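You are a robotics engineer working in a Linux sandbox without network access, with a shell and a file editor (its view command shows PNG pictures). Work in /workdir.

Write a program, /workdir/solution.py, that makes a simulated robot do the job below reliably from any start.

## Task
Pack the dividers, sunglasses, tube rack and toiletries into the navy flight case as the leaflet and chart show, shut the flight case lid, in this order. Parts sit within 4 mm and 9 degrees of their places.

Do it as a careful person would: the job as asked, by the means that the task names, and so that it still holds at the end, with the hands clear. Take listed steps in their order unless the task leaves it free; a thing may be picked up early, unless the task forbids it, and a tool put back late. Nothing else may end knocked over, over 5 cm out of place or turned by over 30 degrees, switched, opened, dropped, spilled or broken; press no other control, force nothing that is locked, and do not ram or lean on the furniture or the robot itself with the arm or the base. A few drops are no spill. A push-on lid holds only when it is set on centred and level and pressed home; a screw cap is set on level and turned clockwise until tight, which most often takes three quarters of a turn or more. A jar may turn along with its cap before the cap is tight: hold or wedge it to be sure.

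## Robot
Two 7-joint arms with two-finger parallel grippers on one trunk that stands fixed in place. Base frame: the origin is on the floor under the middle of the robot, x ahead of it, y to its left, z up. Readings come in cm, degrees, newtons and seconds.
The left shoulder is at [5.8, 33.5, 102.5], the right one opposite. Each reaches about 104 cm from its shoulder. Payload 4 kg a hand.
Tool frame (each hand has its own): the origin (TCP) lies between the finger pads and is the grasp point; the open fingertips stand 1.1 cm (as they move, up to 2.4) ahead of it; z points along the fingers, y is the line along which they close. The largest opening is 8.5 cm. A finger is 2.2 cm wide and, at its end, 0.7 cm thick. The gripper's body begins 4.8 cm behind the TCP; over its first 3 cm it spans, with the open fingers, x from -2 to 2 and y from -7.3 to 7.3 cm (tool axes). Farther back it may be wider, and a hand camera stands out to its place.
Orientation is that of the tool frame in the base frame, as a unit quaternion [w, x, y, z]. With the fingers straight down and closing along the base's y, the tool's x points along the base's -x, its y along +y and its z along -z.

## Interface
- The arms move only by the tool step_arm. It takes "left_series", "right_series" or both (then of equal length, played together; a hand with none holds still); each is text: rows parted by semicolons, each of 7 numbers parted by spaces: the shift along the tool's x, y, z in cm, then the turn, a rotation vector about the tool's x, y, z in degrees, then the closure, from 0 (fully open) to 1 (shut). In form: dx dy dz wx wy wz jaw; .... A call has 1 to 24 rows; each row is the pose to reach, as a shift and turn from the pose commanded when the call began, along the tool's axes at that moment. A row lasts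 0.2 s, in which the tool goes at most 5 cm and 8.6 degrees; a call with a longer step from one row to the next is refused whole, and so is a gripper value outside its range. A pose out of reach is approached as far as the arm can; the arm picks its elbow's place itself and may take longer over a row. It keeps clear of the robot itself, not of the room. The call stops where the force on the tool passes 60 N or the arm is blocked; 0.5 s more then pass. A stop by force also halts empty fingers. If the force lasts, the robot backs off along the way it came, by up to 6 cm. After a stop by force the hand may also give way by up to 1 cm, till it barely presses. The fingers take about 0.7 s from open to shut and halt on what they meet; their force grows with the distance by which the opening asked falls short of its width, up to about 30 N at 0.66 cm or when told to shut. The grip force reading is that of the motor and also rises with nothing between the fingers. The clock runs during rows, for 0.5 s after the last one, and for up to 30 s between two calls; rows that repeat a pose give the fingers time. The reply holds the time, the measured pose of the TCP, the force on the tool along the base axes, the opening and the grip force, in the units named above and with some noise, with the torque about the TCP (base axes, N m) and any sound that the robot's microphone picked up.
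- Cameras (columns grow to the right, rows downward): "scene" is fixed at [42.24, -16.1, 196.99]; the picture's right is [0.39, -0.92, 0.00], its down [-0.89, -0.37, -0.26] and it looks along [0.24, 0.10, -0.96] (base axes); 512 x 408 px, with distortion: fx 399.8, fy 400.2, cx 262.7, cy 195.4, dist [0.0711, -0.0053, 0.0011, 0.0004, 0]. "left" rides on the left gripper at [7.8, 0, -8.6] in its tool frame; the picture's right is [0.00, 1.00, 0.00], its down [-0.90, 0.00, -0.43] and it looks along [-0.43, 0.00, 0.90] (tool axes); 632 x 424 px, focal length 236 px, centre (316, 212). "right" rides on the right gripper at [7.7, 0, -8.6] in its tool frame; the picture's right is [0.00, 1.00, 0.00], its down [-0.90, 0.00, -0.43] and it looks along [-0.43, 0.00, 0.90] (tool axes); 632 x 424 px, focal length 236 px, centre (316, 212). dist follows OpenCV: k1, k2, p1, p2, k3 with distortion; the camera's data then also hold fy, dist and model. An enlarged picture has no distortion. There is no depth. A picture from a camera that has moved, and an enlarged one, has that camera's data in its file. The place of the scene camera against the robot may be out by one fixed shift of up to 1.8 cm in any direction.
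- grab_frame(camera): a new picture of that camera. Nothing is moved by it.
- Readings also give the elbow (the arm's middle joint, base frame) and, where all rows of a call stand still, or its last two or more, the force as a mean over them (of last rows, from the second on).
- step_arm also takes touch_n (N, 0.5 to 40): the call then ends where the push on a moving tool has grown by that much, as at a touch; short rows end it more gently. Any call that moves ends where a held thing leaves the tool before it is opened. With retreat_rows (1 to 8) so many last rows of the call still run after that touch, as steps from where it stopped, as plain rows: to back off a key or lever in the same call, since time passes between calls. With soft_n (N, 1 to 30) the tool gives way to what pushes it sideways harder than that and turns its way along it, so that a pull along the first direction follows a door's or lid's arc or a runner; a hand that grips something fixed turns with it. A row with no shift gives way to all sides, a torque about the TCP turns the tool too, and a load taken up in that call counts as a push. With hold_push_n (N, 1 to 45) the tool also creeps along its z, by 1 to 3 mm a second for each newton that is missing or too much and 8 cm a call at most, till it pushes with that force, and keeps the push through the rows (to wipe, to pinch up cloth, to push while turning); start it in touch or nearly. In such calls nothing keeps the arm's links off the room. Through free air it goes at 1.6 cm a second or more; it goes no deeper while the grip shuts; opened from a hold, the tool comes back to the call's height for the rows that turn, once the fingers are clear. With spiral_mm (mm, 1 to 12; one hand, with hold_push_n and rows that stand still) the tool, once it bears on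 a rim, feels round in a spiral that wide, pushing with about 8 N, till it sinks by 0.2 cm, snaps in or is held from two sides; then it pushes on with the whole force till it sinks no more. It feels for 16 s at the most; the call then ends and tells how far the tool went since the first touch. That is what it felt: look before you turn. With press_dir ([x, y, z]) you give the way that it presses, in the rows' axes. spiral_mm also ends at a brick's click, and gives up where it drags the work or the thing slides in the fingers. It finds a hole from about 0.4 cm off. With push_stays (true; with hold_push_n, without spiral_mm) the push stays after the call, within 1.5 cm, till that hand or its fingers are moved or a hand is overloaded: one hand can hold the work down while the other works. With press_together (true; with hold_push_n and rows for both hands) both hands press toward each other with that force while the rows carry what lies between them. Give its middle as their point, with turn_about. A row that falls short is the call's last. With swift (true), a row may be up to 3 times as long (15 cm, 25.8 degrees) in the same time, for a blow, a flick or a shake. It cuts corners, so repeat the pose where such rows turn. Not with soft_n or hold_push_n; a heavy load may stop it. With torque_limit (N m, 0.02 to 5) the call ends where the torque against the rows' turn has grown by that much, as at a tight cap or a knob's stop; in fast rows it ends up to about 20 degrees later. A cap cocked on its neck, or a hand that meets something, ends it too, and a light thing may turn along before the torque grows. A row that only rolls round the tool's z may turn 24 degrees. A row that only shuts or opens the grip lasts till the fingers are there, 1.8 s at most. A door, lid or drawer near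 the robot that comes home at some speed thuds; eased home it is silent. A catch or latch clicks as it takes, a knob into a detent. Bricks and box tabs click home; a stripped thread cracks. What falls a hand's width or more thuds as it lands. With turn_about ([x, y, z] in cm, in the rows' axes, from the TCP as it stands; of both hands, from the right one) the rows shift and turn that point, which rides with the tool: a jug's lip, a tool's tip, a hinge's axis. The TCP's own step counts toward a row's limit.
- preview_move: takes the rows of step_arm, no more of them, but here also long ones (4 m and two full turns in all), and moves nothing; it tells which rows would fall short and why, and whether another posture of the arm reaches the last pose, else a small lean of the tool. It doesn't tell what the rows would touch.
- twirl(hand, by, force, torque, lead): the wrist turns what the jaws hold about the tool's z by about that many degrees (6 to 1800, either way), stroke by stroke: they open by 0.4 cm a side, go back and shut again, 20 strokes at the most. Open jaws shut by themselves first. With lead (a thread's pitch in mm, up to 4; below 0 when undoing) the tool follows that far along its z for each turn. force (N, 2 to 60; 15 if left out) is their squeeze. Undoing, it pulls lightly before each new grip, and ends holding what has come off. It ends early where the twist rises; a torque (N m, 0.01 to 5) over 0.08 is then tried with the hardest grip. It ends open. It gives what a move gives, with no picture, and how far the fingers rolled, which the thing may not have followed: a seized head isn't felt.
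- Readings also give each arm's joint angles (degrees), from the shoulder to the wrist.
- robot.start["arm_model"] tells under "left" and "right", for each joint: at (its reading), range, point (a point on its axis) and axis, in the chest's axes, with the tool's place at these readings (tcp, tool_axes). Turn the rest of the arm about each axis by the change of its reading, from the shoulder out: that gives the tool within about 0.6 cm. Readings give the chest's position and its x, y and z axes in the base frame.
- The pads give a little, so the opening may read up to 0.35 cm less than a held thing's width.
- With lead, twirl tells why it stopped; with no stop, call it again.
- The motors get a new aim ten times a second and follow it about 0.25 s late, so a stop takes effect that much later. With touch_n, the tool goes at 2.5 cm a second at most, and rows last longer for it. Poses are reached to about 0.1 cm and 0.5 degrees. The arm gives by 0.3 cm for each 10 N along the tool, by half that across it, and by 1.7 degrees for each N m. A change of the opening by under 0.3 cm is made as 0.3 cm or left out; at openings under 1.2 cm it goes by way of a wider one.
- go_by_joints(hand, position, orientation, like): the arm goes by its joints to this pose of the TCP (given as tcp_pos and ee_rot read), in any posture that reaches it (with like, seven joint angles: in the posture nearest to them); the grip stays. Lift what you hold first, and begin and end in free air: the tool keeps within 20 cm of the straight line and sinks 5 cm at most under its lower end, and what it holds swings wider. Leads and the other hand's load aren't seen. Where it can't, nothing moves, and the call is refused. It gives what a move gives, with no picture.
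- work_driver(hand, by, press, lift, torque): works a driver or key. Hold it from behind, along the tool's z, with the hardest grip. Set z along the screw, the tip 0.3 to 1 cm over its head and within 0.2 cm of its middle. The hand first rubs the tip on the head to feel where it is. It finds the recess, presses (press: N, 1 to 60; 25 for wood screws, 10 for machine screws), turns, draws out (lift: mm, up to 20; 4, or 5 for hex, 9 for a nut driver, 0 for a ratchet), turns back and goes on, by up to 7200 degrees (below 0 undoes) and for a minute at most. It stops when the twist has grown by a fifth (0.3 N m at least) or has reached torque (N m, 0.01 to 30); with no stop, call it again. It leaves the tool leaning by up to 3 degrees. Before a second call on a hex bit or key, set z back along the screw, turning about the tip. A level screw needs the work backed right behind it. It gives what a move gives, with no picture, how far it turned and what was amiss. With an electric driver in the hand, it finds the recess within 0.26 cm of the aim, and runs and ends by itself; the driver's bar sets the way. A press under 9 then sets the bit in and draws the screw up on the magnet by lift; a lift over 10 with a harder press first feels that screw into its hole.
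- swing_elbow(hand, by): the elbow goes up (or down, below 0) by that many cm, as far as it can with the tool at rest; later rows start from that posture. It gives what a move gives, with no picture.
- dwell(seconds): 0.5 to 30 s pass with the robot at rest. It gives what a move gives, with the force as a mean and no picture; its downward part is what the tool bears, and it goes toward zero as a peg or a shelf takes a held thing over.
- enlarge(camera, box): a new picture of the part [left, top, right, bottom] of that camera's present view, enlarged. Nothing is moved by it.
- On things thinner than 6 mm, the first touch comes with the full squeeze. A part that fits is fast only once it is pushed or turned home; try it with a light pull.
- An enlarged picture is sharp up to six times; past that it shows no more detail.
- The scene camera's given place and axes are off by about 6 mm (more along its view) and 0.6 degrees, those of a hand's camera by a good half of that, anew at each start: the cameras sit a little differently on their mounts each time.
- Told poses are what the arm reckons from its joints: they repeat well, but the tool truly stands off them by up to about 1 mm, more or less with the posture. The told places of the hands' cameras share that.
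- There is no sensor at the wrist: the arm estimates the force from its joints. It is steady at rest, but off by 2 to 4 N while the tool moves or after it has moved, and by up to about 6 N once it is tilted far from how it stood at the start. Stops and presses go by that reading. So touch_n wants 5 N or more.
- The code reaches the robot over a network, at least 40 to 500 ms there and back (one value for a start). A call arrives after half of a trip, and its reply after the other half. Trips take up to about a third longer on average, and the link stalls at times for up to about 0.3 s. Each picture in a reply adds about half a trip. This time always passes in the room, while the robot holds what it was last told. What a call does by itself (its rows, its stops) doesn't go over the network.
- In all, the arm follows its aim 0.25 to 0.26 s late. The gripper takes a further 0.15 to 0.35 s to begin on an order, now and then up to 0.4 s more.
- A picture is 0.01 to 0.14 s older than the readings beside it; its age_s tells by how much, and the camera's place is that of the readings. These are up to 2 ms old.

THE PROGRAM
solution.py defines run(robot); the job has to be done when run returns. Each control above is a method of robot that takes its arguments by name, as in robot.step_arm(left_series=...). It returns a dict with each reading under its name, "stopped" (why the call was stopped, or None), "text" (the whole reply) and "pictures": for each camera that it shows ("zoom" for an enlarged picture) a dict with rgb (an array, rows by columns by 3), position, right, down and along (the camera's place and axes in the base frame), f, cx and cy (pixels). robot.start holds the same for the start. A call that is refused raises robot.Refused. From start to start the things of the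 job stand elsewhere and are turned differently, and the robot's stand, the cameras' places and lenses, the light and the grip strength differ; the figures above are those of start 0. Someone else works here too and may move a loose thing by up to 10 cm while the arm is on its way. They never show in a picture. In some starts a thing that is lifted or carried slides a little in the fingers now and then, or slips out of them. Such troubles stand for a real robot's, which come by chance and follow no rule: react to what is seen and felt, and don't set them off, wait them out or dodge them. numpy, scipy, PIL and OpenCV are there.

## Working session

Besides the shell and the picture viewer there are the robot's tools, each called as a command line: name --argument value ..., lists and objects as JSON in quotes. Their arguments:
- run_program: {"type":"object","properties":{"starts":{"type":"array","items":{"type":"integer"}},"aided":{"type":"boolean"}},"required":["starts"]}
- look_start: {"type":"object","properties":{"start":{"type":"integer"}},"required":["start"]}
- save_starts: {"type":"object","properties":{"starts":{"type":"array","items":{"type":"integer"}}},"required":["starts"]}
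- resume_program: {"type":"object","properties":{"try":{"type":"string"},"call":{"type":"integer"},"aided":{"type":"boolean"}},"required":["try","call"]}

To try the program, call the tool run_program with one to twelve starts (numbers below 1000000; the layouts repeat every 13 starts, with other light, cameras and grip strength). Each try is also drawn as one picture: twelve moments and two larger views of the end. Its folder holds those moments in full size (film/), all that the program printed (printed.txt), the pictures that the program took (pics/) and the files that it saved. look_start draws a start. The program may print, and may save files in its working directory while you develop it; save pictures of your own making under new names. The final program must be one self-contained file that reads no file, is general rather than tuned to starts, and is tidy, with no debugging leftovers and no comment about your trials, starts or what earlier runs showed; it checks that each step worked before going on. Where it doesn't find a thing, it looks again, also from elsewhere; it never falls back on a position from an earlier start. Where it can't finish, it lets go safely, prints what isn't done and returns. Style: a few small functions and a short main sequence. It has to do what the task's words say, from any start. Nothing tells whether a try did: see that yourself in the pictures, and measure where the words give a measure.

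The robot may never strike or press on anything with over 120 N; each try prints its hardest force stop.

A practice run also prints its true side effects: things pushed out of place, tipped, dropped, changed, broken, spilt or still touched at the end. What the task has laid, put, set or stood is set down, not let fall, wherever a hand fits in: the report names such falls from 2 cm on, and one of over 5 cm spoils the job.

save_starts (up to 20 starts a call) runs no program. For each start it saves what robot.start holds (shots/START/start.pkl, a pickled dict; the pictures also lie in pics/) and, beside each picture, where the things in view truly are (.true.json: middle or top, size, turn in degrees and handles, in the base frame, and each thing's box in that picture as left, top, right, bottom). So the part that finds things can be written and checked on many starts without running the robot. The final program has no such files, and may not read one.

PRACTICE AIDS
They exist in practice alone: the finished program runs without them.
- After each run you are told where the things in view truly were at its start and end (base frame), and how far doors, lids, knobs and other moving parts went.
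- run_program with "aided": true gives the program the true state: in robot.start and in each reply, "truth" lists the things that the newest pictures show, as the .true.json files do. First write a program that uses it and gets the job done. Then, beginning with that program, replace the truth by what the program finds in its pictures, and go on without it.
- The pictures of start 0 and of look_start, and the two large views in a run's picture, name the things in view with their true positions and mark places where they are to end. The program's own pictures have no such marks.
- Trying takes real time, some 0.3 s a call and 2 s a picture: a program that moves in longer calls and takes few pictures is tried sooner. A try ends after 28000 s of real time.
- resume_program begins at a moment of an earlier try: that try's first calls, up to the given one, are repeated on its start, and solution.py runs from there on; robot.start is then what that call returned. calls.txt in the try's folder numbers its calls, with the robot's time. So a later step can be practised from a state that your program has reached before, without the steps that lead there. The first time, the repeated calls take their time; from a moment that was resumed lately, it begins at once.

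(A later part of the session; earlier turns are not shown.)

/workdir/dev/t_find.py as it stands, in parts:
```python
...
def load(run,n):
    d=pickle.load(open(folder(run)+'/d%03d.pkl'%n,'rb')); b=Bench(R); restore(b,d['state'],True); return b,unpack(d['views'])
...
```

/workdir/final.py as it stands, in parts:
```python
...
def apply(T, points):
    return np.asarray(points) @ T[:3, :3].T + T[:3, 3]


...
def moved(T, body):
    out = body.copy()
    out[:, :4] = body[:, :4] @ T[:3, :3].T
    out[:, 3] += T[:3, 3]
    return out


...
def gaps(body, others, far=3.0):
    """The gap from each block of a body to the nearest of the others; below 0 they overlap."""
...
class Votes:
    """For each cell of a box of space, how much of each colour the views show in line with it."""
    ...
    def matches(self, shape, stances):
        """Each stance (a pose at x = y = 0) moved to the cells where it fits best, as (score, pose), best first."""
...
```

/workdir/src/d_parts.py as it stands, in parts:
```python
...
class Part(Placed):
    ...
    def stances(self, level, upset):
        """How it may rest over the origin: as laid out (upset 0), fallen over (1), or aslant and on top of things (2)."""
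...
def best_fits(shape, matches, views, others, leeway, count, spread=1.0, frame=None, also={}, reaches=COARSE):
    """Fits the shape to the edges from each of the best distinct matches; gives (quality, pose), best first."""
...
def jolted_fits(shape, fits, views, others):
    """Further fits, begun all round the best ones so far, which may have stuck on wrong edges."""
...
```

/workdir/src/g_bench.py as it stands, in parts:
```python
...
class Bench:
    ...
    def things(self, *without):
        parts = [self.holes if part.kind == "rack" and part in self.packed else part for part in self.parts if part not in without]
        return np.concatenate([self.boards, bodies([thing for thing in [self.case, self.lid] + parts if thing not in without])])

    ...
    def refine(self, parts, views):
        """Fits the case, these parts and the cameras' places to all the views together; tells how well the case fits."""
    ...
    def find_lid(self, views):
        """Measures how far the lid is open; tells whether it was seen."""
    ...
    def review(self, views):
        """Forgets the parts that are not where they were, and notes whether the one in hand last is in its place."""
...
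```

```bash
cd /workdir; cat src/h_work.py
```

```text
from g_bench import *
# ---------------------------------------------------------------- handling

TAB, TAB_WIDTH = (-11.0, 0, 0.75), 4.3


def stands(views, trusted=None):
    """Springs for the places that the views were taken from; the two arms agree only within a millimetre or two."""
    return {placed: spring for view in views if view.mount is not trusted for placed, spring in springs(view.stand, [0.08] * 6).items()}


def inspect(bench, part, holder, trusted=None):
    """Views of a part, and the springs for a fit to them; with a holder, they also show its place there and correct the holder's pose."""
    points = outline(part)
    if holder:
        points = np.vstack([points, outline(part, bench.goal(part)) * [1, 1, 0] + (bench.level + INSERT) * UP])
    views = bench.look(np.vstack([points + [1.2, 1.2, 0], points - [1.2, 1.2, 0]]))
    free = stands(views, trusted)
    if holder:
        free |= springs(holder, [0.2, 0.2, 0.1 if holder is bench.holes else 0.03, 0.01, 0.01, 0.5])
        before=holder.pose
        quality, length = fit([holder], views, free, COARSE, bench.things(holder))[holder]
        note('   holder',quality,length,offset(before,holder.pose)[[0,1,2,5]],DEBUG('holder',[holder],views,bench.things(holder)) if quality<.25 else '') if quality<.4 or apart(before,holder.pose)[0]>.2 else 0
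        if quality < 0.2 and length > 12:
            raise Trouble(f"the place for the {part.name} is not where it was")
    return views, free


def best_guess(bench, part, guesses, views, leeway, schedules, frame=None, also={}):
    """(quality, pose) of the best fit from any of the guesses, by any of the schedules of reaches."""
    return max((best_fits(part.shape, [(1, T) for T in guesses], views, bench.things(part), leeway, 999, 0, frame, also, reaches)[0]
                for reaches in schedules), key=lambda result: result[0])


def right_way_round(bench, part, views, free):
    """Of the poses in which a part would fill the same room, the one that the views bear out best."""
    def score(T):
        quality, T = best_guess(bench, part, [T], views, SNUG, [FINE], None, free)
        return quality + (0.5 * lettering(Placed(T, part.shape), views, bench.things(part)) if part.kind == "pot" else 0), T

    turns = Rotation.create_group("O" if part.kind == "plug" else "D2").as_matrix()
    as_thought, best = score(part.pose), max((score(turned(part.pose, part.shape.centre, axes)) for axes in turns), key=lambda result: result[0])
    note('   way round',as_thought[0],best[0],apart(part.pose,best[1]))
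    return best[1] if best[0] > as_thought[0] + (0.02 if part.pose[2, 2] > 0.95 else 0.005) else part.pose


def confirm(bench, part):
    """Looks whether a resting part is where it is thought to be, or has sunk into its place from there, and corrects its pose."""
    holder, guesses, leeway, schedules = bench.holder(part), [part.pose], [0.4, 0.4, 0.15, 1.5, 1.5, 5], [FINE, COARSE[1:]]
    inside = part.error(bench.goal(part))[0] < 1.5
    before=part.pose
    views, free = inspect(bench, part, holder if inside else None)
    if inside:
        seat, free = min(bench.goal(part) @ part.twins, key=lambda T: apart(T, part.pose)[1]), {}
        guesses = [part.pose, seat] if part.long else [pose(seat[:3, 3], part.pose[:3, :3])]
        leeway, schedules = (leeway, schedules) if part.long else ([0.06, 0.06, 0.1, 1.5, 1.5, 3], [FINE])
    elif part.pose[2, 2] < 0.9:
        leeway = [0.3] * 3 + [3] * 3
    quality, part.pose = best_guess(bench, part, guesses, views, leeway, schedules, None, free)
    note('  confirm',quality,part.error(before),DEBUG('confirm',[part],views,bench.things(part)))
    if quality < WELL_SEEN[part.kind] * (0.5 if inside else 0.75):
        part.pose = None
        raise Trouble(f"the {part.name} is not where it was")
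    if part.tumbled and (not inside or part.kind in ("plug", "pot")):
        part.pose = right_way_round(bench, part, views, free)


def find_hold(bench, arm, views, guesses):
    """Searches the views for the load, which may have slid or swung between the pads; tells whether it is there."""
    part, tool, pads, wanted = arm.load, arm.tool, (fingertip(arm.width) - 0.9) * UP, WELL_SEEN[arm.load.kind]
    free = stands(views, arm.mount)
    quality, part.pose = best_guess(bench, part, [tool @ hold for hold in guesses], views, part.play, [FINE, COARSE][:1 + part.long], tool, free)
    if quality < wanted:
        swings = [raised(turned(tool, pads, turn("y", angle)) @ hold, -slide)
                  for hold in guesses for angle in (0, 7, -7, 15, -15, 25, -25, 38, -38, 50, -50) for slide in (0, 0.8, 1.6)]
        other, T = best_guess(bench, part, swings, views, part.play * [4, 2.5, 4, 1.7, 3.3, 1.7], [COARSE[1:]], tool, free)
        note('   search',quality,other,offset(arm.hold,inv(tool)@T)) if other>quality+0.06 else 0
        if other > max(quality + 0.08, 0.8 * wanted):
            quality, part.pose = other, T
    return quality > 0.4 * wanted


def measure(bench, arm, holder=None, guesses=()):
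    """Measures how the load sits in the hand, with further guesses if that is in doubt, and where its holder is."""
    part, tool, things = arm.load, arm.tool, [arm.load] + [holder] * bool(holder)
    views, free = inspect(bench, part, holder, arm.mount)
    if not find_hold(bench, arm, views, [arm.hold, *guesses]):
        note(DEBUG('lost',things,views,bench.things(*things)))
        raise Trouble(f"the {part.name} is not to be seen in the hand")
    seen = fit(things, views, free | springs(part, part.play, tool), FINE, bench.things(*things))
    note('  measure',np.array([seen[t][0] for t in things]),'hold',offset(arm.hold,inv(tool)@part.pose),DEBUG('measure',things,views,bench.things(*things)))
    arm.hold = inv(tool) @ part.pose


def grasp(arm, start, tool, width):
    """Goes in from a start and shuts the fingers; tells whether they met the width, else opens them and backs off."""
    opening = arm.opening
    arm.move(start)
    if arm.feel(tool) < 0.6:
        arm.set_jaws(0)
        note('  gripped',arm.read('width'),'of',width,arm.read('gripper_force'),arm.read('wrist_force'))
        if max(0.2, 0.6 * width - 0.3) < arm.read("width") < width + 0.7:
            return True
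        arm.set_jaws(opening)
    note('  MISSED',offset(tool,arm.tool)[:3])
    arm.move(start, 1.0)
    return False


def hover(bench, arm, tool, heights):
    """The pose over a tool pose, at one of these heights, in which the hand and its load have room."""
    obstacles = bench.obstacles(arm)
    return max((lifted(arm.side, tool, height) for height in heights), key=lambda T: min(clearance(arm.side, T, arm.width, obstacles, arm.cargo), 1.0))


def release(bench, arm):
    """Opens the fingers a little and draws them up off the load."""
    part, closing = arm.load, arm.tool[:3, 1]
    arm.load = None
    arm.set_jaws(eased(part, arm.width))
    arm.move(shifted(arm.aim, 2.5 * unit(UP - closing * closing[2])), 0.5)
    arm.move(hover(bench, arm, arm.aim, (4, 3, 2, 1)))


def pick(bench, part, packing):
    """Takes a part with the hand that suits it best; gives that arm, or None if no hand gets at it."""
    for _ in range(4):
        planner, planned = bench.planner(part, packing), part.pose
        hold = planner.first_hold()
        if hold is None:
            return None
        (side, grip), (start, tool, opening) = hold, planner.take(*hold, "here")[1]
        note(part.name,side,'at',apply(planned,part.shape.centre),'grip',grip.tool[:3,3],grip.width,grip.cost,ang(tool),'cost',planner.take(*hold,'here')[0],opening)
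        arm = bench.arms[side]
        bench.park(bench.arms[OTHER[side]])
        if arm.opening > opening:
            arm.set_jaws(opening)
        bench.travel(arm, start)
        arm.set_jaws(opening)
        confirm(bench, part)
        if (part.error(planned) > [0.5, 6]).any():
            continue
        change = part.pose @ inv(planned)
        step = np.r_[apply(change, tool[:3, 3]) - tool[:3, 3], 0, 0, rotvec(change[:3, :3])[2] * bool(part.twin)]
        if grasp(arm, nudged(tool, step) @ inv(tool) @ start, nudged(tool, step), grip.width):
            square = inv(grip.square.tool)
            arm.load, arm.hold = part, square if part.kind == "divider" else inv(grip.tool)
            arm.move(hover(bench, arm, arm.aim, (3, 4.5, 6)), 0.6)
            measure(bench, arm, guesses=between(arm.hold, square, round(apart(arm.hold, square)[1] / 4)))
            return arm
        part.misses += [grip.tool[:3, 3]] * 2
    raise Trouble(f"the fingers do not get hold of the {part.name}")


def lower(arm, end, depth, wiggle, spiral):
    """Lowers the load by a depth to a tool pose, circling a little or feeling round for the way in; gives the height that is left."""
    arm.move(raised(end, depth))
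    if wiggle:
        arm.play([shifted(end, turn("z", 45 * k) @ [wiggle, 0, depth - 0.1 - 0.04 * k]) for k in range(24)], touch_n=6)
    arm.feel(end, 0.16)
    note('  down',offset(end,arm.tool)[:3],arm.read('wrist_force'))
    if spiral and offset(end, arm.tool)[2] > 0.55 and stretch(arm.side, arm.tool) < 72:
        arm.play([arm.aim] * 4, hold_push_n=8, spiral_mm=3, press_dir=(-UP @ arm.tool[:3, :3]).tolist())
        note('  spiral',offset(end,arm.tool)[:3])
    return offset(end, arm.tool)[2]


def put(bench, arm, tool, holder, wiggle):
    """Sets the load on the table or into its holder, and lets it go there; if it does not go home, lifts it again."""
    part, planned, base = arm.load, arm.hold, holder or Placed(np.eye(4))
    place, entry = inv(base.pose) @ tool @ planned, ENTRY[part.kind] if holder else 0.5
    beyond = 0.2 * ((tool @ planned)[2, 3] < (bench.goal(part)[2, 3] if holder else bench.level) + 0.15)

    def over(height):
        return raised(base.pose @ place, height) @ inv(arm.hold)

    def as_planned():
        measure(bench, arm, holder)
        return (part.error(arm.tool @ planned) < [0.6, 6]).all() and put_cost(arm.side, over(0), arm.width, bench.walls, entry) < NEVER

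    note('  put',ang(tool),*(('ease',offset(part.place,place)[2]) if holder else ('stage',tool[:3,3])),'gap',clearance(arm.side,tool,arm.width+.5,bench.obstacles(arm)),'reach',stretch(arm.side,tool))
    bench.travel(arm, hover(bench, arm, tool, entry + np.array([2.5, 5, 8])))
    if not as_planned():
        return
    arm.move(over(entry + 0.4), 1.0)
    if as_planned() and lower(arm, over(-beyond), entry + 0.3 + beyond, wiggle, holder and part.kind in ("bottle", "plug", "pot")) < 0.35 + beyond:
        with suppress(Trouble):
            if holder:
                measure(bench, arm, holder)
            if (apart(over(0), arm.tool) < [0.5, 7]).all():
                return release(bench, arm)
    note('  CAUGHT',offset(over(0),arm.tool))
    part.failures.append(tool[:3, 3])
    if arm.load:
        arm.move(raised(arm.aim, max(offset(arm.aim, over(entry + 0.4))[2], 0)), 0.5)
        arm.move(lifted(arm.side, arm.aim, 2.5), 0.5)
        measure(bench, arm)


def hand_over(bench, giver, grip, meeting):
    """Passes the load to the other hand; gives that arm."""
    part, taker = giver.load, bench.arms[OTHER[giver.side]]
    note('  hand over',grip.tool[:3,3],grip.width,ang(meeting@inv(giver.hold)),ang(meeting@grip.tool))
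    bench.travel(giver, meeting @ inv(giver.hold))
    measure(bench, giver)
    taker.set_jaws(grip.width + 2.0)
    bench.travel(taker, backed(part.pose @ grip.tool, STAND_OFF))
    measure(bench, giver)
    if not grasp(taker, backed(part.pose @ grip.tool, STAND_OFF), part.pose @ grip.tool, grip.width):
        raise Trouble(f"the {taker.side} hand missed the {part.name}")
    giver.load, taker.load, taker.hold = None, part, inv(grip.tool)
    giver.set_jaws(giver.width + 1.0)
    giver.move(backed(giver.aim, STAND_OFF), 1.0)
    bench.park(giver)
    measure(bench, taker)
    return taker


def bring(bench, arm, packing):
    """Brings the load to its place or, if it is to be taken afresh or only moved aside, onto the bare table."""
    part = arm.load
    for wiggle in [0.1 * (part.kind == "rack")] * 2 + [0.12, 0.2, 0.12, 0.25]:
        planner, grip = bench.planner(part, packing), Grip(inv(arm.hold), arm.width)
        cost, where = planner.deliver(arm.side, grip)
        passing = planner.pass_on(arm.side, grip)[1] if cost > PASSING + 2 else None
        if passing:
            arm = hand_over(bench, arm, *passing)
        elif cost < NEVER:
            put(bench, arm, planner.put(arm.side, grip, where)[1], bench.holder(part) if where == "goal" else None, wiggle)
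        if not arm.load:
            if part.pose is None:
                raise Trouble(f"the {part.name} slipped out of the fingers")
            return confirm(bench, part)
    raise Trouble(f"the {part.name} cannot be set down in its place")


def lid_arc(bench, angle, tilt):
    """The tool's poses on the lid's tab, from where the lid stands to an angle."""
    case, angles = bench.case.pose, np.linspace(bench.lid_angle, angle, 6 + int(abs(angle - bench.lid_angle) / 2.5))
    return [backed(pose(apply(lid_pose(case, a), TAB), case[:3, :3] @ tool_axes(np.interp(a, [0, LID_OPEN], [50, tilt]), 0, 0)),
                   fingertip(TAB_WIDTH) - 0.5) for a in angles]


def lid_lead(bench, angle):
    """(room, side, tilt) for the free hand that has the most room to lead the lid to an angle."""
    def room(side, tilt):
        arc, obstacles = lid_arc(bench, angle, tilt), np.concatenate([bench.walls, bench.things(bench.lid, bench.case)])
        return min(1.5, *(clearance(side, T, 6.0, obstacles) for T in arc[::2] + [arc[-1], backed(arc[0], STAND_OFF)])) - 0.002 * tilt

    return max((room(side, tilt), side, tilt) for side in SIDES for tilt in (38, 48, 58) if not bench.arms[side].load)


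def swing_lid(bench, angle):
    """Leads the lid by its tab to an angle; looks whether it stays there, and whether the case has slid along."""
    _, side, tilt = lid_lead(bench, angle)
    note('lid to',angle,side,tilt,_)
    arm, arc = bench.arms[side], lid_arc(bench, angle, tilt)
    bench.park(bench.arms[OTHER[side]])
    bench.travel(arm, backed(arc[0], STAND_OFF))
    arm.set_jaws(6.0)
    if not grasp(arm, backed(arc[0], STAND_OFF), arc[0], TAB_WIDTH):
        raise Trouble("the fingers missed the lid's tab")
    if angle > bench.lid_angle:
        arm.set_jaws(arm.read("width") - 0.15)  # a light pinch lets the tab turn, so that the case is not dragged along
        note('  eased',arm.read('width'),arm.read('gripper_force'))
    if arm.play(arc[1:-2]):
        arm.move(arc[-1], 0.2, touch_n=8)
    note('  lid end',offset(arc[-1],arm.tool),arm.read('wrist_force'))
    arm.set_jaws(6.0)
    arm.move(backed(arm.aim, STAND_OFF), 1.0)
    bench.lid_angle = angle
    bench.settle()
    bench.park(arm)
    views = bench.look(np.vstack([outline(bench.lid), outline(bench.case)]))
    if angle:
        before=bench.case.pose
        slid = [bench.case.pose @ pose((way, 0, 0)) for way in (0, 1.3, 2.6)]
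        bench.case.pose = best_guess(bench, bench.case, slid, views, [0.5, 0.5, 0.001, 0.01, 0.01, 1], [COARSE])[1]
        note('  case',offset(before,bench.case.pose))
    if not bench.find_lid(views) or abs(bench.lid_angle - angle) > (6 if angle else 1.5):
        raise Trouble("the lid is not where it was led")


def slides(bench, part):
    """(spot, shift, pose): pushes at a spot of a part that slide it over the table, and how it would lie then."""
    others, out = np.concatenate([bench.walls[1:], bench.things(part)]), []
    least = min(gaps(part.body, others).min(), 0.5) - 0.1
    for lever, heading in itertools.product((0, 4.5, -4.5) if part.long else (0,), range(0, 360, 20)):
        spot, way, T = part.shape.centre + [lever, 0, 0], turn("z", heading)[:, 0], part.pose
        for length in range(1, 13):
            across = cross(T[:3, 0], way)[2]
            T = nudged(T @ pose(spot), np.r_[way, 0, 0, np.degrees(lever * across / (lever ** 2 + 14))]) @ pose(-spot)
            if gaps(moved(T, part.shape.body), others).min() < least or (lever and abs(across) < 0.6):
                break
            if length % 3 == 0 and (abs(outline(part, T)[:, :2] - [78, 0]) < [24, 52]).all():
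                out.append((apply(part.pose, spot), (length + 1.2) * way, T))
    return out


def push_start(bench, part, spot, by):
    """(cost, (arm, tool pose)) from which the shut fingers can push a part at a spot."""
    def behind(axes):
        pads = moved(pose(spot, axes), hand[:2])
        tool = backed(pose(spot, axes), ((pads[:, 3, 2] - extent(pads, UP[None, None])[:, 0]).min() - bench.level - 0.3) / axes[2, 2])
        return next(T for back in itertools.count(1, 0.5) if gaps(moved(T := shifted(tool, -back * unit(by)), hand), part.body).min() > 0.6)

    def examine(item):
        arm, start = item[0], behind(item[1])
        way = [shifted(start, share * by) for share in (0, 1, 0.5)]
        gap = min(1, *(clearance(arm.side, T, 0, obstacles[arm]) for T in way + [lifted(arm.side, T, 5) for T in way[:2]]))
        return (2 * (1 - gap) + gaps(moved(start, hand[:2]), part.body).min() if gap > 0.3 else NEVER), (arm, start)

    hand, obstacles = hand_body(0.0), {arm: bench.obstacles(arm, part)[1:] for arm in bench.arms.values()}
    leans = [tool_axes(tilt, heading, heading + roll) for tilt in (15, 25, 35, 45) for heading in range(-60, 61, 30) for roll in range(0, 360, 90)]
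    return cheapest([(strain(arm.side, pose(spot - 2 * unit(by), axes)), (arm, axes)) for arm in obstacles for axes in leans], examine, NEVER, 1)


def plan_push(bench, part):
    """(arm, tool pose, shift) for the push after which a part would be the easiest to take, or None."""
    def examine(at):
        cost, start = push_start(bench, part, *pushes[at][:2])
        return (NEVER, None) if start is None else (0.5 * cost + min(planner.handiness(at), 8), (*start, pushes[at][1]))

    pushes = slides(bench, part)
    planner = bench.planner(part, False, stages=[T for *_, T in pushes])
    return cheapest([(0.2 * abs(apply(T, part.shape.centre)[0] - 70) + 0.1 * np.linalg.norm(by), at) for at, (_, by, T) in enumerate(pushes)], examine, NEVER, 3)[1]


def push(bench, part, arm, start, by):
    """Slides a part over the table with the shut fingers."""
    note('push',part.name,arm.side,start[:3,3],ang(start),by)
    bench.park(bench.arms[OTHER[arm.side]])
    arm.set_jaws(0)
    bench.travel(arm, hover(bench, arm, start, (5, 7, 3)))
    if arm.feel(start) < 0.6:
        part.pose = None
        arm.move(shifted(start, by), 0.4, touch_n=10)
        note('  pushed',offset(start,arm.tool)[:3],arm.read('wrist_force'))
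        arm.move(nudged(arm.aim, np.r_[UP - 0.7 * unit(by), 0, 0, 0]), 0.4)
    arm.move(hover(bench, arm, arm.aim, (5, 7, 3)))
    raise Trouble(f"the {part.name} had to be pushed within reach")


def clear_way(bench, part):
    """Moves aside what keeps the hands from a part: the lid, a part that is to be packed later or, failing that, the part itself."""
    others = [other for other in bench.to_pack if other is not part and other.pose is not None]
    nearest = sorted(others, key=lambda other: gaps(part.body, other.body, 30.0).min())[:4]
    for angle, other in itertools.product((LID_OPEN, LID_AJAR, 0), [None] + nearest):
        swing = abs(angle - bench.lid_angle) > 10
        if not (swing and lid_lead(bench, angle)[0] < 0) and bench.planner(part, False, angle, other).first_hold():
            if swing:
                return swing_lid(bench, angle)
            if arm := other and pick(bench, other, False):
                return bring(bench, arm, False)
    if outline(part)[:, 2].min() < bench.level + 0.5:
        if plan := plan_push(bench, part):
            return push(bench, part, *plan)
        if bench.lid_angle > 90:
            return swing_lid(bench, LID_AJAR)
    raise Trouble(f"no hand gets at the {part.name}")


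def pack(bench, part):
    """Handles a part till it is seen in its place."""
    if part.pose is None:
        if bench.tours % 2 == 0:
            swing_lid(bench, LID_AJAR if bench.lid_angle > 80 else LID_OPEN)
        raise Trouble(f"the {part.name} is not to be seen")
    for attempt in range(7):
        distance, angle = part.error(bench.goal(part))
        note('  is off by',distance,angle) if distance<3 else 0
        if distance < 0.34 and angle < 7.5:
            break
        if arm := pick(bench, part, bench.lid_angle > 90):
            if bench.lid_angle < 90:
                swing_lid(bench, LID_OPEN)
            bring(bench, arm, True)
            part.failures += [(bench.goal(part) @ twin @ inv(arm.hold))[:3, 3] for twin in part.twins[:2] if attempt]
        elif distance < 0.5 and bench.lid_angle > 90:
            print(f"Not done: setting the {part.name} straight, as no hand gets at it in its place.")
            break
        else:
            clear_way(bench, part)
    else:
        raise Trouble(f"the {part.name} does not come to sit in its place")
    bench.packed.append(part)
    bench.settle()


def let_go(bench, arm):
    """Lowers the load as it is, onto the nearest clear place on the table, and opens the fingers."""
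    part, corners = arm.load, outline(arm.load)
    middle, low = corners.mean(0), corners[:, 2].min()
    spots = sorted([middle] + [stage[:3, 3] for stage in bench.stages(part)], key=lambda spot: np.linalg.norm(spot - middle))
    downs = [shifted(arm.tool, [*(spot - middle)[:2], bench.level + 1.5 - low]) for spot in spots]
    down = max(downs, key=lambda T: min(clearance(arm.side, T, arm.width, bench.obstacles(arm), arm.cargo), 0.8))
    with suppress(Trouble):
        if apart(arm.tool, down)[0] > 4:
            bench.travel(arm, hover(bench, arm, down, (2, 4)))
    if arm.load:
        arm.feel(raised(arm.aim, bench.level - 1 - outline(part)[:, 2].min()))
        release(bench, arm)


def run(robot):
    bench = Bench(robot)
    for _ in range(16):
        try:
            bench.survey()
            if not bench.to_pack:
                if bench.lid_angle > 1.5:
                    swing_lid(bench, 0)
                return print("The case is packed and its lid is shut.")
            for part in bench.to_pack:
                pack(bench, part)
        except (Trouble, robot.Refused) as trouble:
            print(f"Looking again: {trouble}.")
            for arm in bench.arms.values():
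                with suppress(Trouble, robot.Refused):
                    if arm.load:
                        let_go(bench, arm)
    print("Not done: " + "".join(f"packing the {part.name}, " for part in bench.to_pack) + "shutting the lid.")
```

```bash
cd /workdir/dev; cat t_re.py; cat t_find.py; cat rt.py | head -80; cat /workdir/src/f_plan.py
```

```text
"""t_re.py run n ... : the search of a survey, again"""
from t_find import *
from rt import *
import rt,b_colours
def refind(run,n):
    b,V=load(run,n); b.tours=max(b.tours,2)
    b.refine([],V); b.find_lid(V[::3]); b.review(V); lost=[p for p in b.parts if p.pose is None]
    for upset,doubt in ((1,.08),(2,0)):
        if any(p.pose is None for p in b.parts): b.find_parts(V,upset,doubt)
    b.map_table(V); return b,V,lost
if __name__=='__main__':
    a=sys.argv[1:]; import io,contextlib
    while a:
        t0=time.process_time(); o=io.StringIO()
        with contextlib.redirect_stdout(o): b,V,lost=refind(a[0],int(a[1]))
        print(a[:2],[p.name for p in lost],'%.0fs'%(time.process_time()-t0),*[l for l in o.getvalue().split('\n') if 'found' in l],flush=True)
        pickle.dump(state(b),open('cache/re_%s_%s.pkl'%tuple(a[:2]),'wb')); a=a[2:]
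from show import *
import rt
from t_route import R
from rt import Bench,restore
def load(run,n):
    d=pickle.load(open(folder(run)+'/d%03d.pkl'%n,'rb')); b=Bench(R); restore(b,d['state'],True); return b,unpack(d['views'])
if __name__=='__main__':
  for run,n,i,P in (('035_127',62,8,(76.2,-8.4,77.4)),('035_135',68,9,(73.3,1,78.7))):
    b,V=load(run,n); p=b.parts[i]; p.pose=None
    votes=Votes(V,(44,-62,b.level+.2),(104,58,b.level+9.5),.4,b.things())
    m=votes.matches(p.shape,p.stances(b.level,2)); print(run,[(round(float(s),2),apply(T,p.shape.centre).round(1).tolist()) for s,T in m[:3]])
    for q,T in best_fits(p.shape,m,V,b.things(),LOOSE,32): print(round(q,2),apply(T,p.shape.centre),T[:3,2],T[:3,0],gaps(moved(T,p.shape.body),b.things()).min())
"""run-time helpers for development"""
import os,sys,pickle,time,traceback
os.environ['OMP_NUM_THREADS']=os.environ['OPENBLAS_NUM_THREADS']='1'
sys.path.insert(0,'/workdir/src')
import h_work
from h_work import *
cv2.setNumThreads(1)
np.set_printoptions(precision=2,suppress=True,linewidth=200)
def pack_views(views):
    return [dict(jpg=cv2.imencode('.jpg',v.rgb[...,::-1],[cv2.IMWRITE_JPEG_QUALITY,97,cv2.IMWRITE_JPEG_SAMPLING_FACTOR,cv2.IMWRITE_JPEG_SAMPLING_FACTOR_444])[1],f=v.f,middle=v.middle,stand=v.stand.pose,sid=id(v.stand),mount=v.mount.pose,side=v.mount.side,wood=v.mount.wood,hands=v.hands) for v in views]
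N=[0]; B=[]
def state(b): return dict(case=b.case.pose,lid=b.lid_angle,poses=[p.pose for p in b.parts],packed=[b.parts.index(p) for p in b.packed],tours=b.tours,walls=b.walls,level=b.level,boards=b.boards,bare=b.bare,tumbled=[p.tumbled for p in b.parts],
    arms={s:dict(mount=a.mount.pose,wood=getattr(a.mount,'wood',None),opening=a.opening,load=a.load and b.parts.index(a.load),hold=a.hold) for s,a in b.arms.items()},readings={k:v for k,v in b.arms['left'].readings.items() if k not in('pictures','arm_model')})
def floor(b):
    if b.level is None: return
    b.floor=Votes([], (44, -66, b.level + 0.2), (112, 66, b.level + 0.5), 0.4, NOTHING)
    if b.bare is not None and b.bare.shape[1]==3:
        m=np.zeros(b.floor.size[:2],np.uint8)
        for c,r in zip(b.floor.cells(b.bare),b.bare[:,2]): cv2.circle(m,(int(c[1]),int(c[0])),int(r/.4),1,-1)
        b.bare=m|cv2.dilate(b.floor.covered([p for p in b.to_pack if p.pose is not None and outline(p)[:,2].min()<b.level+.3]),np.ones((7,7)))
def restore(b,S,readings=False):
    b.case.pose,b.lid_angle,b.tours,b.walls,b.level,b.boards,b.bare=[S[k] for k in 'case lid tours walls level boards bare'.split()]
    for p,T in zip(b.parts,S['poses']): p.pose=T
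    b.packed=[b.parts[i] for i in S['packed']]
    for p,t in zip(b.parts,S.get('tumbled',[])): p.tumbled=t
    floor(b)
    for s,a in b.arms.items():
        d=S['arms'][s]; a.mount.pose,a.mount.wood,a.opening,a.hold=d['mount'],d['wood'],d['opening'],d['hold']; a.load=None if d['load'] is None else b.parts[d['load']]
        if readings: a.readings.update(S['readings']); a.aim=a.tool
    if b.case.pose is not None: b.lid.pose=lid_pose(b.case.pose,b.lid_angle); b.holes.pose=b.case.pose@pose(RACK_PLACE)
def debug(tag,things,views,others):
    N[0]+=1
    pickle.dump(dict(tag=tag,things=[(getattr(t,'name','lid' if tag=='lid' else 'case'),t.pose) for t in things],views=pack_views(views),others=others,state=state(B[-1])),open('d%03d.pkl'%N[0],'wb')); return '#%d@%d'%(N[0],B[-1].arms['left'].readings['time'])
init=Bench.__init__
def bench_init(b,robot):
    init(b,robot); B.append(b)
    for s,a in b.arms.items(): a.mount.side=s
Bench.__init__=bench_init
def number(): return int(os.getcwd().split('start')[-1].split('_')[0])
def preload(b,k):
    b.case.pose,ms,st,P,b.boards,b.walls,b.bare=pickle.load(open('/workdir/dev/cache/all%d.pkl'%k,'rb')); b.level=b.case.pose[2,3]; b.tours=1; b.settle()
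    b.walls[0]=block(40,150,-99,99,0,b.level)[0]
    for p,T in zip(b.parts,P): p.pose=T
    floor(b)
    for s,(m,w) in pickle.load(open('/workdir/dev/cache/mounts%d.pkl'%k,'rb')).items(): b.arms[s].mount.wood=w; b.arms[s].mount.pose=m
def logged(f,robot):
    """runs f with the log in a file; prints the gist"""
    HOOK['debug']=debug; t0=time.time()
    with open('log.txt','w') as o:
        old=sys.stdout; sys.stdout=o
        try: f(robot)
        except Exception: print('CRASH'); traceback.print_exc(file=o)
        sys.stdout=old
    L=open('log.txt').read().split('\n'); print(*[l for l in L if l.startswith(('Looking','Not done','All is','The case','CRASH'))],'caught',sum('CAUGHT' in l for l in L),'real %d cpu %d MB %d'%(time.time()-t0,time.process_time(),__import__('resource').getrusage(0).ru_maxrss//1024))
from e_arm import *
# ---------------------------------------------------------------- planning

STAND_OFF, DETOUR, PASSING = 7.0, 4.0, 11.0
TILTS = [s * tilt for tilt in (8, 16, 25, 35, 45, 55, 65, 75, 90, 110, 135, 160) for s in (1, -1)] + [0, 180]
HAND_POINTS = np.vstack([brick(-1.4, 1.4, -4.2, 4.2, -10, -6.2), brick(-5.8, 7.8, -1.3, 1.3, -10, -9), brick(-3, 3, -3, 3, -HAND, -10)])
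MEETINGS = np.array([pose((58, y, 98), turn("z", yaw) @ turn("x", roll) @ turn("z", spin))
                     for y in (0, 12, -12) for yaw in range(0, 360, 30) for roll in range(0, 360, 30) for spin in (0, 90)])


class Grip:
    """A way to hold a part: the tool's pose in the part's frame, the width there, and how poor a hold it is.

    A grip may be askew to the part's faces; square is the one that comes of it if the part turns to suit the pads.
    """

    def __init__(self, tool, width, cost=0.0, square=None):
        self.tool, self.width, self.cost, self.square = tool, width, cost, square or self


def grip_spots(part):
    """(cost, middle of the pads' contact, turn of a hand that comes from above and closes along y, width, most lean, most twist)"""
    top, plain, sideways = part.shape.corners[:, 2].max(), np.eye(3), turn("z", 90)
    front, behind = turn("x", 90), turn("x", -90)
    if part.kind == "divider":
        return ([(cost, (x, 0, 2.6), plain, 1.1, 36, 0) for cost, x in ((0, 0), (0.8, 3), (0.8, -3))]
                + [(1, (x, y, 1.5), axes, 3.0, 12, 24) for x in (0, 4, -4) for y, axes in ((-0.5, front), (0.5, behind))])
    if part.kind == "sunglasses":
        return ([(0.3 * abs(x), (x, -0.025, z), plain, 2.05, 36, 0) for x, z in ((0, 4.15), (3.2, 4.15), (-3.2, 3.2))]
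                + [(1.6, (x, -0.025, 4.55), plain, 2.05, 24, 0) for x in (3.2, -3.2)]
                + [(1, (x, -0.75, 0.9), plain, 0.6, 12, 0) for x in (2.5, -2.5)]
                + [(1, (x, y, 2.5), axes, 5.0, 12, 24) for x in (3.39, -3.39) for y, axes in ((-0.5, front), (0.0, behind))]
                + [(y + 0.4 * s, (s * 4.38, y, 1.43), behind @ turn("z", s * 55.6), 0.55, 6, 0) for s in (1, -1) for y in (0.8, 1.1, 1.3)])
    if part.kind == "rack":
        return ([(0, (0, 0, 3.0), plain, 0.72, 0, 0), (0.4, (0, 0, 3.5), plain, 0.72, 0, 20), (2, (0, 0, 3.4), sideways, 4.0, 0, 20)]
                + [(3, (x, y, 0.75), turn("z", yaw) @ front, 1.5, 6, 0) for x, y, yaw in ((0, -4, 0), (8.2, 0, 90))])
    if part.kind == "tube":
        return ([(0, (0, 0, top - 1.6), plain, 1.2, 0, 30), (1, (0, 0, top - 3.6), sideways, 2.9, 0, 0), (2, (0, 0.6, top - 3.6), sideways, 2.9, 0, 12)]
                + [(2.5, turn("z", yaw) @ [0.5, 0, 1.1], turn("z", yaw), 2.36, 0, 0) for yaw in range(0, 180, 15)])
    if part.kind == "bottle":
        radius, neck = part.shape.body[1, 4, 0], 2 * part.shape.body[0, 4, 2]
        heights = [(0, top - 1.2, 1.2)] if radius == 1.2 else [(0, neck - 1.3, 1.2), (0.5, top - 0.6, radius)]
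        return [(cost + x, (x, 0, z), plain, 2 * radius, 0, 0) for cost, z, radius in heights + [(2.5, 1.3, 1.2)] for x in (0, 0.55)]
    x, y = 2 * part.shape.corners[:, :2].max(0)
    return [(cost, (0, 0, z), axes, width, 0, 0) for cost, z in ((0, top - 0.7), (0.3, top - 0.2), (0.9, top + 0.2), (2, 0.7))
            for axes, width in [(plain, y)] + [(sideways, x)] * (part.kind == "plug")]


@lru_cache(None)
def grips(part):
    """All the grips on a part: each spot with the hand tilted about its closing line, and somewhat askew.

    A hand that leans far over sunglasses goes deeper, so that its higher pad still meets their temples.
    """
    out, sink = [], 0.02 * (part.kind == "sunglasses")
    for cost, point, axes, width, lean, twist in grip_spots(part):
        skews = [(abs(a) / (8 if lean > 12 else 4) + abs(b) / 14, sink * abs(a) * (abs(a) > 12), axes @ turn("z", b) @ turn("x", a))
                 for a in range(-lean, lean + 1, 6) for b in range(-twist, twist + 1, max(twist // 2, 1)) if a or b]
        for tilt, roll in itertools.product(TILTS, (0, 180) if part.twin == 360 else (0,)):
            hand = pose(axes=tool_axes(tilt, 0, roll)) @ pose((0.9 - fingertip(width)) * UP)
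            blind = not part.long and np.hypot(*(pose(point, axes) @ hand @ CAMERA)[:2, 3]) < 4
            square = Grip(pose(point, axes) @ hand, width, cost + 0.8 * blind)
            out += [square] + [Grip(pose(point - deeper * UP, skew) @ hand, width + deeper, square.cost + extra, square) for extra, deeper, skew in skews]
    return out


def eases(part):
    """(cost, pose against its place) in which a part may be let go: it may lean or be turned a little, or be just short."""
    turns = {"divider": ("x", 2, -2, 3, -3), "sunglasses": ("x", 3, -3, 6, -6), "tube": ("z", 3, -3)}.get(part.kind, "x")
    shorts = {"sunglasses": (0.4, 0.8, 1.2), "plug": (0.3, 0.6), "pot": (0.3, 0.6)}.get(part.kind, ())
    return [(2 * bool(angle) + abs(angle) / 2 + 2.5 * short, raised(turned(np.eye(4), UP, turn(turns[0], angle)), short))
            for angle in (0, *turns[1:]) for short in (0, *shorts)]


def strain(side, tools, level=0.0, spare=0.0):
    """How awkward tool poses are for an arm over a table at some level, if it is to have some reach to spare."""
    lowest = tools[..., 2, 3] + (tools[..., 2, :3] @ HAND_POINTS.T).min(-1)
    tilt, length = np.degrees(np.arccos(np.clip(-tools[..., 2, 2], -1, 1))), stretch(side, tools) + spare
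    return np.where((length < 73.0) & (tilt < 105) & (lowest > level), (tilt / 50) ** 2 + (0.4 + 2 * spare) * np.maximum(length - 71, 0), NEVER)


def pick_cost(side, grip, tool, own, obstacles, give):
    """(cost, (where to start from, tool pose, opening)) for the way in and the first lift, if the obstacles give way by so much."""
    gap = min(clearance(side, tool, grip.width, obstacles) + give, 1.2)
    if gap < 0.1 or gaps(moved(tool, hand_body(round(min(grip.width + 3.5, JAWS), 1))), own).min() < -0.5 or posture(side, lifted(side, tool, 3)) is None:
        return NEVER, None
    for start in (backed(tool, STAND_OFF), lifted(side, tool, STAND_OFF)):
        best = 0.1, None
        if clearance(side, start, grip.width + 0.9, obstacles) > 0.6:
            for opening in sorted({round(min(grip.width + extra, JAWS), 1) for extra in (0.6, 1.0, 1.5, 2.3, 3.5)}):
                hands = np.concatenate([moved(T, hand_body(opening)) for T in [tool] + between(tool, start, 3)])
                play, around = gaps(hands, own).min(), min(gaps(hands, obstacles).min() + give, gap)
                if around < best[0] - 0.05:
                    break
                room = min(around, play + 0.3 * (play > 0.1)) + 0.05 * min(play, 1)
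                best = max(best, (room, (start, tool, opening)), key=lambda option: option[0])
        if best[1]:
            return 2.5 * (1.25 - best[0]) ** 2, best[1]
    return NEVER, None


def eased(part, width):
    """The opening at which the fingers come off a part; a tube gets wider toward its crimp."""
    return 4.2 if part.kind == "tube" and width > 2 else width + 0.6


def put_cost(side, tool, opening, obstacles, entry):
    """The cost of the way down from the height of entry, and out again."""
    gap = clearance(side, tool, opening, obstacles)
    if gap > -0.4:
        gap = min(gap, clearance(side, raised(tool, entry + 0.4), opening, obstacles), clearance(side, lifted(side, tool, entry + 3), opening, obstacles))
    return 4 * max(0.7 - gap, 0) ** 2 if gap > -0.4 else NEVER


class Planner:
    """Works out how the hands can bring a part from where it is to a goal or, without a goal, to a free spot.

    A place is "here", "goal" or the number of a stage: an upright pose on the bare table, to take the part afresh.
    The joints are those of the arm that holds the part already, if one does; it should not have to wind far.
    """

    def __init__(self, part, goal, obstacles, level, stages, joints):
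        self.part, self.obstacles, self.level, self.grips, self.joints = part, obstacles, level, grips(part), joints
        self.held = [grip if part.kind == "sunglasses" else grip.square for grip in self.grips]
        self.failures = part.failures + [apply(part.pose, spot) for spot in part.misses]
        self.places, self.stages = {"here": part.pose, "goal": goal, **dict(enumerate(stages))}, len(stages)
        self.least, self.take, self.put, self.carry, self.pass_on = map(lru_cache(None), (self.least, self.take, self.put, self.carry, self.pass_on))

    def options(self, side, some, at):
        """Costs and tool poses for some grips on the part at a place: a row for each way in which it may be there."""
        costs, ways = zip(*(eases(self.part) if at == "goal" else [(0.0, np.eye(4))]))
        if self.places[at] is None:
            return np.full((1, len(some)), NEVER), [[None]]
        tools = (self.places[at] @ self.part.twins[:, None] @ np.array(ways)).reshape(-1, 1, 4, 4) @ np.array([grip.tool for grip in some])
        failed = sum(np.maximum(2 - 1.7 * np.linalg.norm(tools[..., :3, 3] - spot, axis=-1), 0) for spot in self.failures)
        return np.tile(costs, len(self.part.twins))[:, None] + failed + strain(side, tools, self.level, 0.4 * (at == "goal")), tools

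    def least(self, side, at, taking):
        """For each grip, the least that it can cost at a place."""
        return self.options(side, self.grips if taking else self.held, at)[0].min(0)

    def take(self, side, grip, at):
        """(cost, (where to start from, tool pose, opening)) for taking the part."""
        costs, tools = self.options(side, [grip], at)
        own, goal = moved(self.places[at], self.part.shape.body), self.places["goal"]
        give = 0.25 if at == "here" and goal is not None and self.part.error(goal)[0] < 2 else 0
        return cheapest(zip(costs[:, 0], tools), lambda tool: pick_cost(side, grip, tool[0], own, self.obstacles[side], give))

    def put(self, side, grip, at):
        """(cost, tool pose) for setting the part down."""
        def examine(tool):
            cost = put_cost(side, tool, eased(self.part, grip.width), self.obstacles[side], ENTRY[self.part.kind] if at == "goal" else 0.5)
            if cost < NEVER and side in self.joints:
                cost += 0.003 * max(abs(posture(side, tool) - self.joints[side]).max() - 90, 0)
            return cost, tool

        costs, tools = self.options(side, [grip], at)
        return cheapest(zip(costs[:, 0], tools), lambda row: examine(row[0]))

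    def handiness(self, at):
        """The cost of the best way to take the part at a place."""
        takes = [(grip.cost + least, (side, grip, least)) for side in SIDES for grip, least in zip(self.grips, self.least(side, at, True))]
        return cheapest(takes, lambda item: (self.take(*item[:2], at)[0] - item[2], item), 8, 1)[0]

    def carry(self, start, end):
        """(cost, (side, grip)) for bringing the part from one place to another in a single hold."""
        def examine(item):
            side, grip, held, least = item
            if self.put(side, held, end)[0] == NEVER if end == "goal" else self.take(side, grip, start)[0] == NEVER:
                return NEVER, None
            return self.take(side, grip, start)[0] + self.put(side, held, end)[0] - least, (side, grip)

        return cheapest([(grip.cost + least, (side, grip, held, least)) for side in SIDES for grip, held, least
                         in zip(self.grips, self.held, self.least(side, start, True) + self.least(side, end, False))], examine, 16, 0.4)

    def stage(self, first_leg):
        """(cost, stage) for going by way of the table, where first_leg(stage) is the cost of getting there."""
        best = NEVER, None
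        for at in range(self.stages):
            cost = first_leg(at) + DETOUR
            if cost < best[0]:
                best = min(best, (cost + (0 if self.places["goal"] is None else self.carry(at, "goal")[0]), at), key=lambda option: option[0])
            if best[0] < DETOUR + 4 + 0.4 * at:
                break
        return best

    def deliver(self, side, grip):
        """(cost, where to set the part down) from a hold."""
        direct = self.put(side, grip, "goal")[0], "goal"
        return direct if direct[0] < DETOUR + 2 else min(direct, self.stage(lambda at: self.put(side, grip, at)[0]), key=lambda option: option[0])

    def pass_on(self, side, grip):
        """(cost, (the other hand's grip, the part's pose in the air)) for passing the part to the other hand."""
        other, giver = OTHER[side], moved(grip.tool, hand_body(round(min(grip.width + 1.0, JAWS), 1)))

        def meet(T, taken):
            if clearance(side, T @ grip.tool, grip.width, self.obstacles[side]) < 2:
                return NEVER, None
            obstacles = np.concatenate([self.obstacles[None], arm_chain(side, posture(side, T @ grip.tool))[1]])
            return (0 if min(clearance(other, backed(T @ taken.tool, back), JAWS, obstacles) for back in (0, STAND_OFF)) > 2 else NEVER), T

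        def examine(item):
            taken, least = item
            gap = min(gaps(moved(backed(taken.tool, back), hand_body(round(taken.width + 2.0, 1))), giver).min() for back in (0, 3, STAND_OFF))
            if gap < 0.4:
                return NEVER, None
            cost, meeting = cheapest(zip(strain(side, MEETINGS @ grip.tool) + strain(other, MEETINGS @ taken.tool), MEETINGS), lambda T: meet(T, taken))
            return (NEVER, None) if meeting is None else (max(2.5 - gap, 0) + 0.3 * cost + self.deliver(other, taken)[0] - least, (taken, meeting))

        takers = [Grip(twin @ one.tool, one.width, one.cost) for twin in self.part.twins[::len(self.part.twins) // 7 + 1]
                  for one in self.grips if one.square is one and one.tool[2, 2] < -0.5]
        least = np.minimum(self.options(other, takers, "goal")[0].min(0), DETOUR)
        return cheapest([(taken.cost + cost, (taken, cost)) for taken, cost in zip(takers, least)], examine, 14, 3)

    def first_hold(self):
        """The hand and the grip to begin with, or None."""
        def by_other_hand(item):
            side, grip, least = item
            cost = self.take(side, grip, "here")[0] - least
            return (cost if cost == NEVER or self.pass_on(side, grip.square)[1] else NEVER), (side, grip)

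        cost, hold = self.carry("here", "goal")
        if cost > DETOUR + 4:
            staged, at = self.stage(lambda at: self.carry("here", at)[0])
            cost, hold = (staged, self.carry("here", at)[1]) if staged < cost else (cost, hold)
        takes = [(PASSING + grip.cost + least, (side, grip, least)) for side in SIDES for grip, least in zip(self.grips, self.least(side, "here", True))]
        return cheapest(takes, by_other_hand, cost, 0.8)[1] or hold
```

```bash
cd /workdir/dev; export OMP_NUM_THREADS=1 OPENBLAS_NUM_THREADS=1
cat > t_x.py <<'E'
from t_find import *
from rt import *
b,V=load('035_135',68); b.tours=max(b.tours,2)
b.refine([],V); b.find_lid(V[::3]); b.review(V); lost=[p for p in b.parts if p.pose is None]
print([p.name for p in lost],[p.name for p in b.packed][-2:])
p=lost[0]
votes=Votes(V,(44,-62,b.level+.2),(104,58,b.level+9.5),.4,b.things())
m=votes.matches(p.shape,p.stances(b.level,2))
fits=best_fits(p.shape,m,V,b.things(),LOOSE,32); fits+=jolted_fits(p.shape,fits,V,b.things())
fits.sort(key=lambda r:-r[0])
for q,T in fits[:3]:
    print(round(q,2),apply(T,p.shape.centre),T[:3,2],T[:3,0])
    body=moved(T,p.shape.body)
    print({getattr(t,'name','x%d'%i):round(float(gaps(body,t.body).min()),2) for i,t in enumerate([b.case,b.lid,b.holes]+[o for o in b.parts if o is not p and o.pose is not None]) if gaps(body,t.body).min()<0.2})
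print(p.shape.body[:,3:])
E
timeout 500 python t_x.py; grep -n "def tube_shape" -A16 ../src/b_shapes.py;  grep -n "def rack_shape" -A22 ../src/b_shapes.py
```

```text
refine 0.58 [68.04  4.94 73.73]
lid 0.52 99.56 
  review divider 0.44 224.15 [0.13 1.94]
  review divider 0.61 238.29 [0.05 1.34]
  review divider 0.71 350.7 [0.05 0.77]
  review white sunglasses 0.54 1007.54 [0.24 1.09]
  review green sunglasses 0.59 1061.92 [0.16 0.81]
  review yellow sunglasses 0.62 986.79 [0.06 0.15]
  review tube rack 0.76 857.98 [0.11 0.21]
  review sun cream 0.41 363.22 [0.39 4.71]
  review night cream 0.52 308.03 [0.12 2.06]
  review foot cream 0.16 337.05 
['foot cream'] ['sun cream', 'night cream']
0.53 [72.44  1.08 78.56] [0.68 0.44 0.59] [-0.27  0.89 -0.36]
{'x0': -0.05, 'x2': -0.8, 'green sunglasses': 0.15, 'tube rack': -0.8, 'sun cream': -1.23}
0.53 [72.44  1.08 78.56] [0.68 0.44 0.59] [-0.27  0.89 -0.36]
{'x0': -0.05, 'x2': -0.8, 'green sunglasses': 0.15, 'tube rack': -0.8, 'sun cream': -1.22}
0.53 [72.44  1.08 78.56] [0.68 0.44 0.59] [-0.27  0.89 -0.36]
{'x0': -0.05, 'x2': -0.8, 'green sunglasses': 0.15, 'tube rack': -0.8, 'sun cream': -1.22}
[[[0.   0.   2.12]
  [1.2  0.   2.12]]

 [[0.   0.   5.35]
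  [1.55 0.95 1.12]]

 [[0.   0.   7.58]
  [1.75 0.6  1.12]]]
179:def tube_shape(colour, cap, height):
180-    """On its cap, with the crimp along x."""
181-    third, crimp = (height - 2) / 3, circle(1.76, height, depth=0.07, count=8)
182-    rings = [circle(1.18, 2.0), circle(1.3, 2 + 0.6 * third, depth=1.1), circle(1.44, 2 + 1.25 * third, depth=0.89), crimp]
183-    return Shape([(cap, lathe((1.02, 0), (1.18, 0.18), (1.18, 2.0))), (colour, np.vstack(rings))],
184-                 [drum(1.2, 0, 2 + third), block(-1.55, 1.55, -0.95, 0.95, 2 + third, 2 + 2 * third),
185-                  block(-1.75, 1.75, -0.6, 0.6, 2 + 2 * third, height)], [(colour, crimp, UP)], 0.15)
186-
187-
188-def bottle_shape(colour, cap, stripe, neck, cap_radius, height):
189-    shoulder_rings = [(1.2, neck - 0.35), (0.8, neck)] if cap_radius < 1.2 else [(1.2, neck)]
190-    outlines = [(colour, circle(1.23, stripe + s * 0.07), circle(1, 0)) for s in (1, -1)]
191-    outlines += [(cap, circle(cap_radius - 0.2, height), UP)] * (cap != "white")
192-    return Shape([(colour, lathe((1.1, 0), (1.2, 0.1), *shoulder_rings)),
193-                  (cap, lathe((cap_radius, neck), (cap_radius, height - 0.2), (cap_radius - 0.2, height)))],
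194-                 [drum(1.2, 0, neck), drum(cap_radius, neck, height)], outlines, 0.15)
195-
172:def rack_shape(packed=False):
173-    """Once it is packed, the plate's own edges are lost in the shadow of the walls."""
174-    plate, handle = (-9.1, 9.1, -4.9, 4.9, 0, RACK_TOP), (-2.0, 2.0, -0.36, 0.36, 1.3, 4.0)
175-    return Shape([(None if packed else "white", brick(*plate)), ("white", brick(*handle, 0.08))], [block(*plate), block(*handle)],
176-                 [("white", circle(1.28, RACK_TOP, x, y), UP) for x, y in HOLES], 0.3)
177-
178-
179-def tube_shape(colour, cap, height):
180-    """On its cap, with the crimp along x."""
181-    third, crimp = (height - 2) / 3, circle(1.76, height, depth=0.07, count=8)
182-    rings = [circle(1.18, 2.0), circle(1.3, 2 + 0.6 * third, depth=1.1), circle(1.44, 2 + 1.25 * third, depth=0.89), crimp]
183-    return Shape([(cap, lathe((1.02, 0), (1.18, 0.18), (1.18, 2.0))), (colour, np.vstack(rings))],
184-                 [drum(1.2, 0, 2 + third), block(-1.55, 1.55, -0.95, 0.95, 2 + third, 2 + 2 * third),
185-                  block(-1.75, 1.75, -0.6, 0.6, 2 + 2 * third, height)], [(colour, crimp, UP)], 0.15)
186-
187-
188-def bottle_shape(colour, cap, stripe, neck, cap_radius, height):
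189-    shoulder_rings = [(1.2, neck - 0.35), (0.8, neck)] if cap_radius < 1.2 else [(1.2, neck)]
190-    outlines = [(colour, circle(1.23, stripe + s * 0.07), circle(1, 0)) for s in (1, -1)]
191-    outlines += [(cap, circle(cap_radius - 0.2, height), UP)] * (cap != "white")
192-    return Shape([(colour, lathe((1.1, 0), (1.2, 0.1), *shoulder_rings)),
193-                  (cap, lathe((cap_radius, neck), (cap_radius, height - 0.2), (cap_radius - 0.2, height)))],
194-                 [drum(1.2, 0, neck), drum(cap_radius, neck, height)], outlines, 0.15)
```

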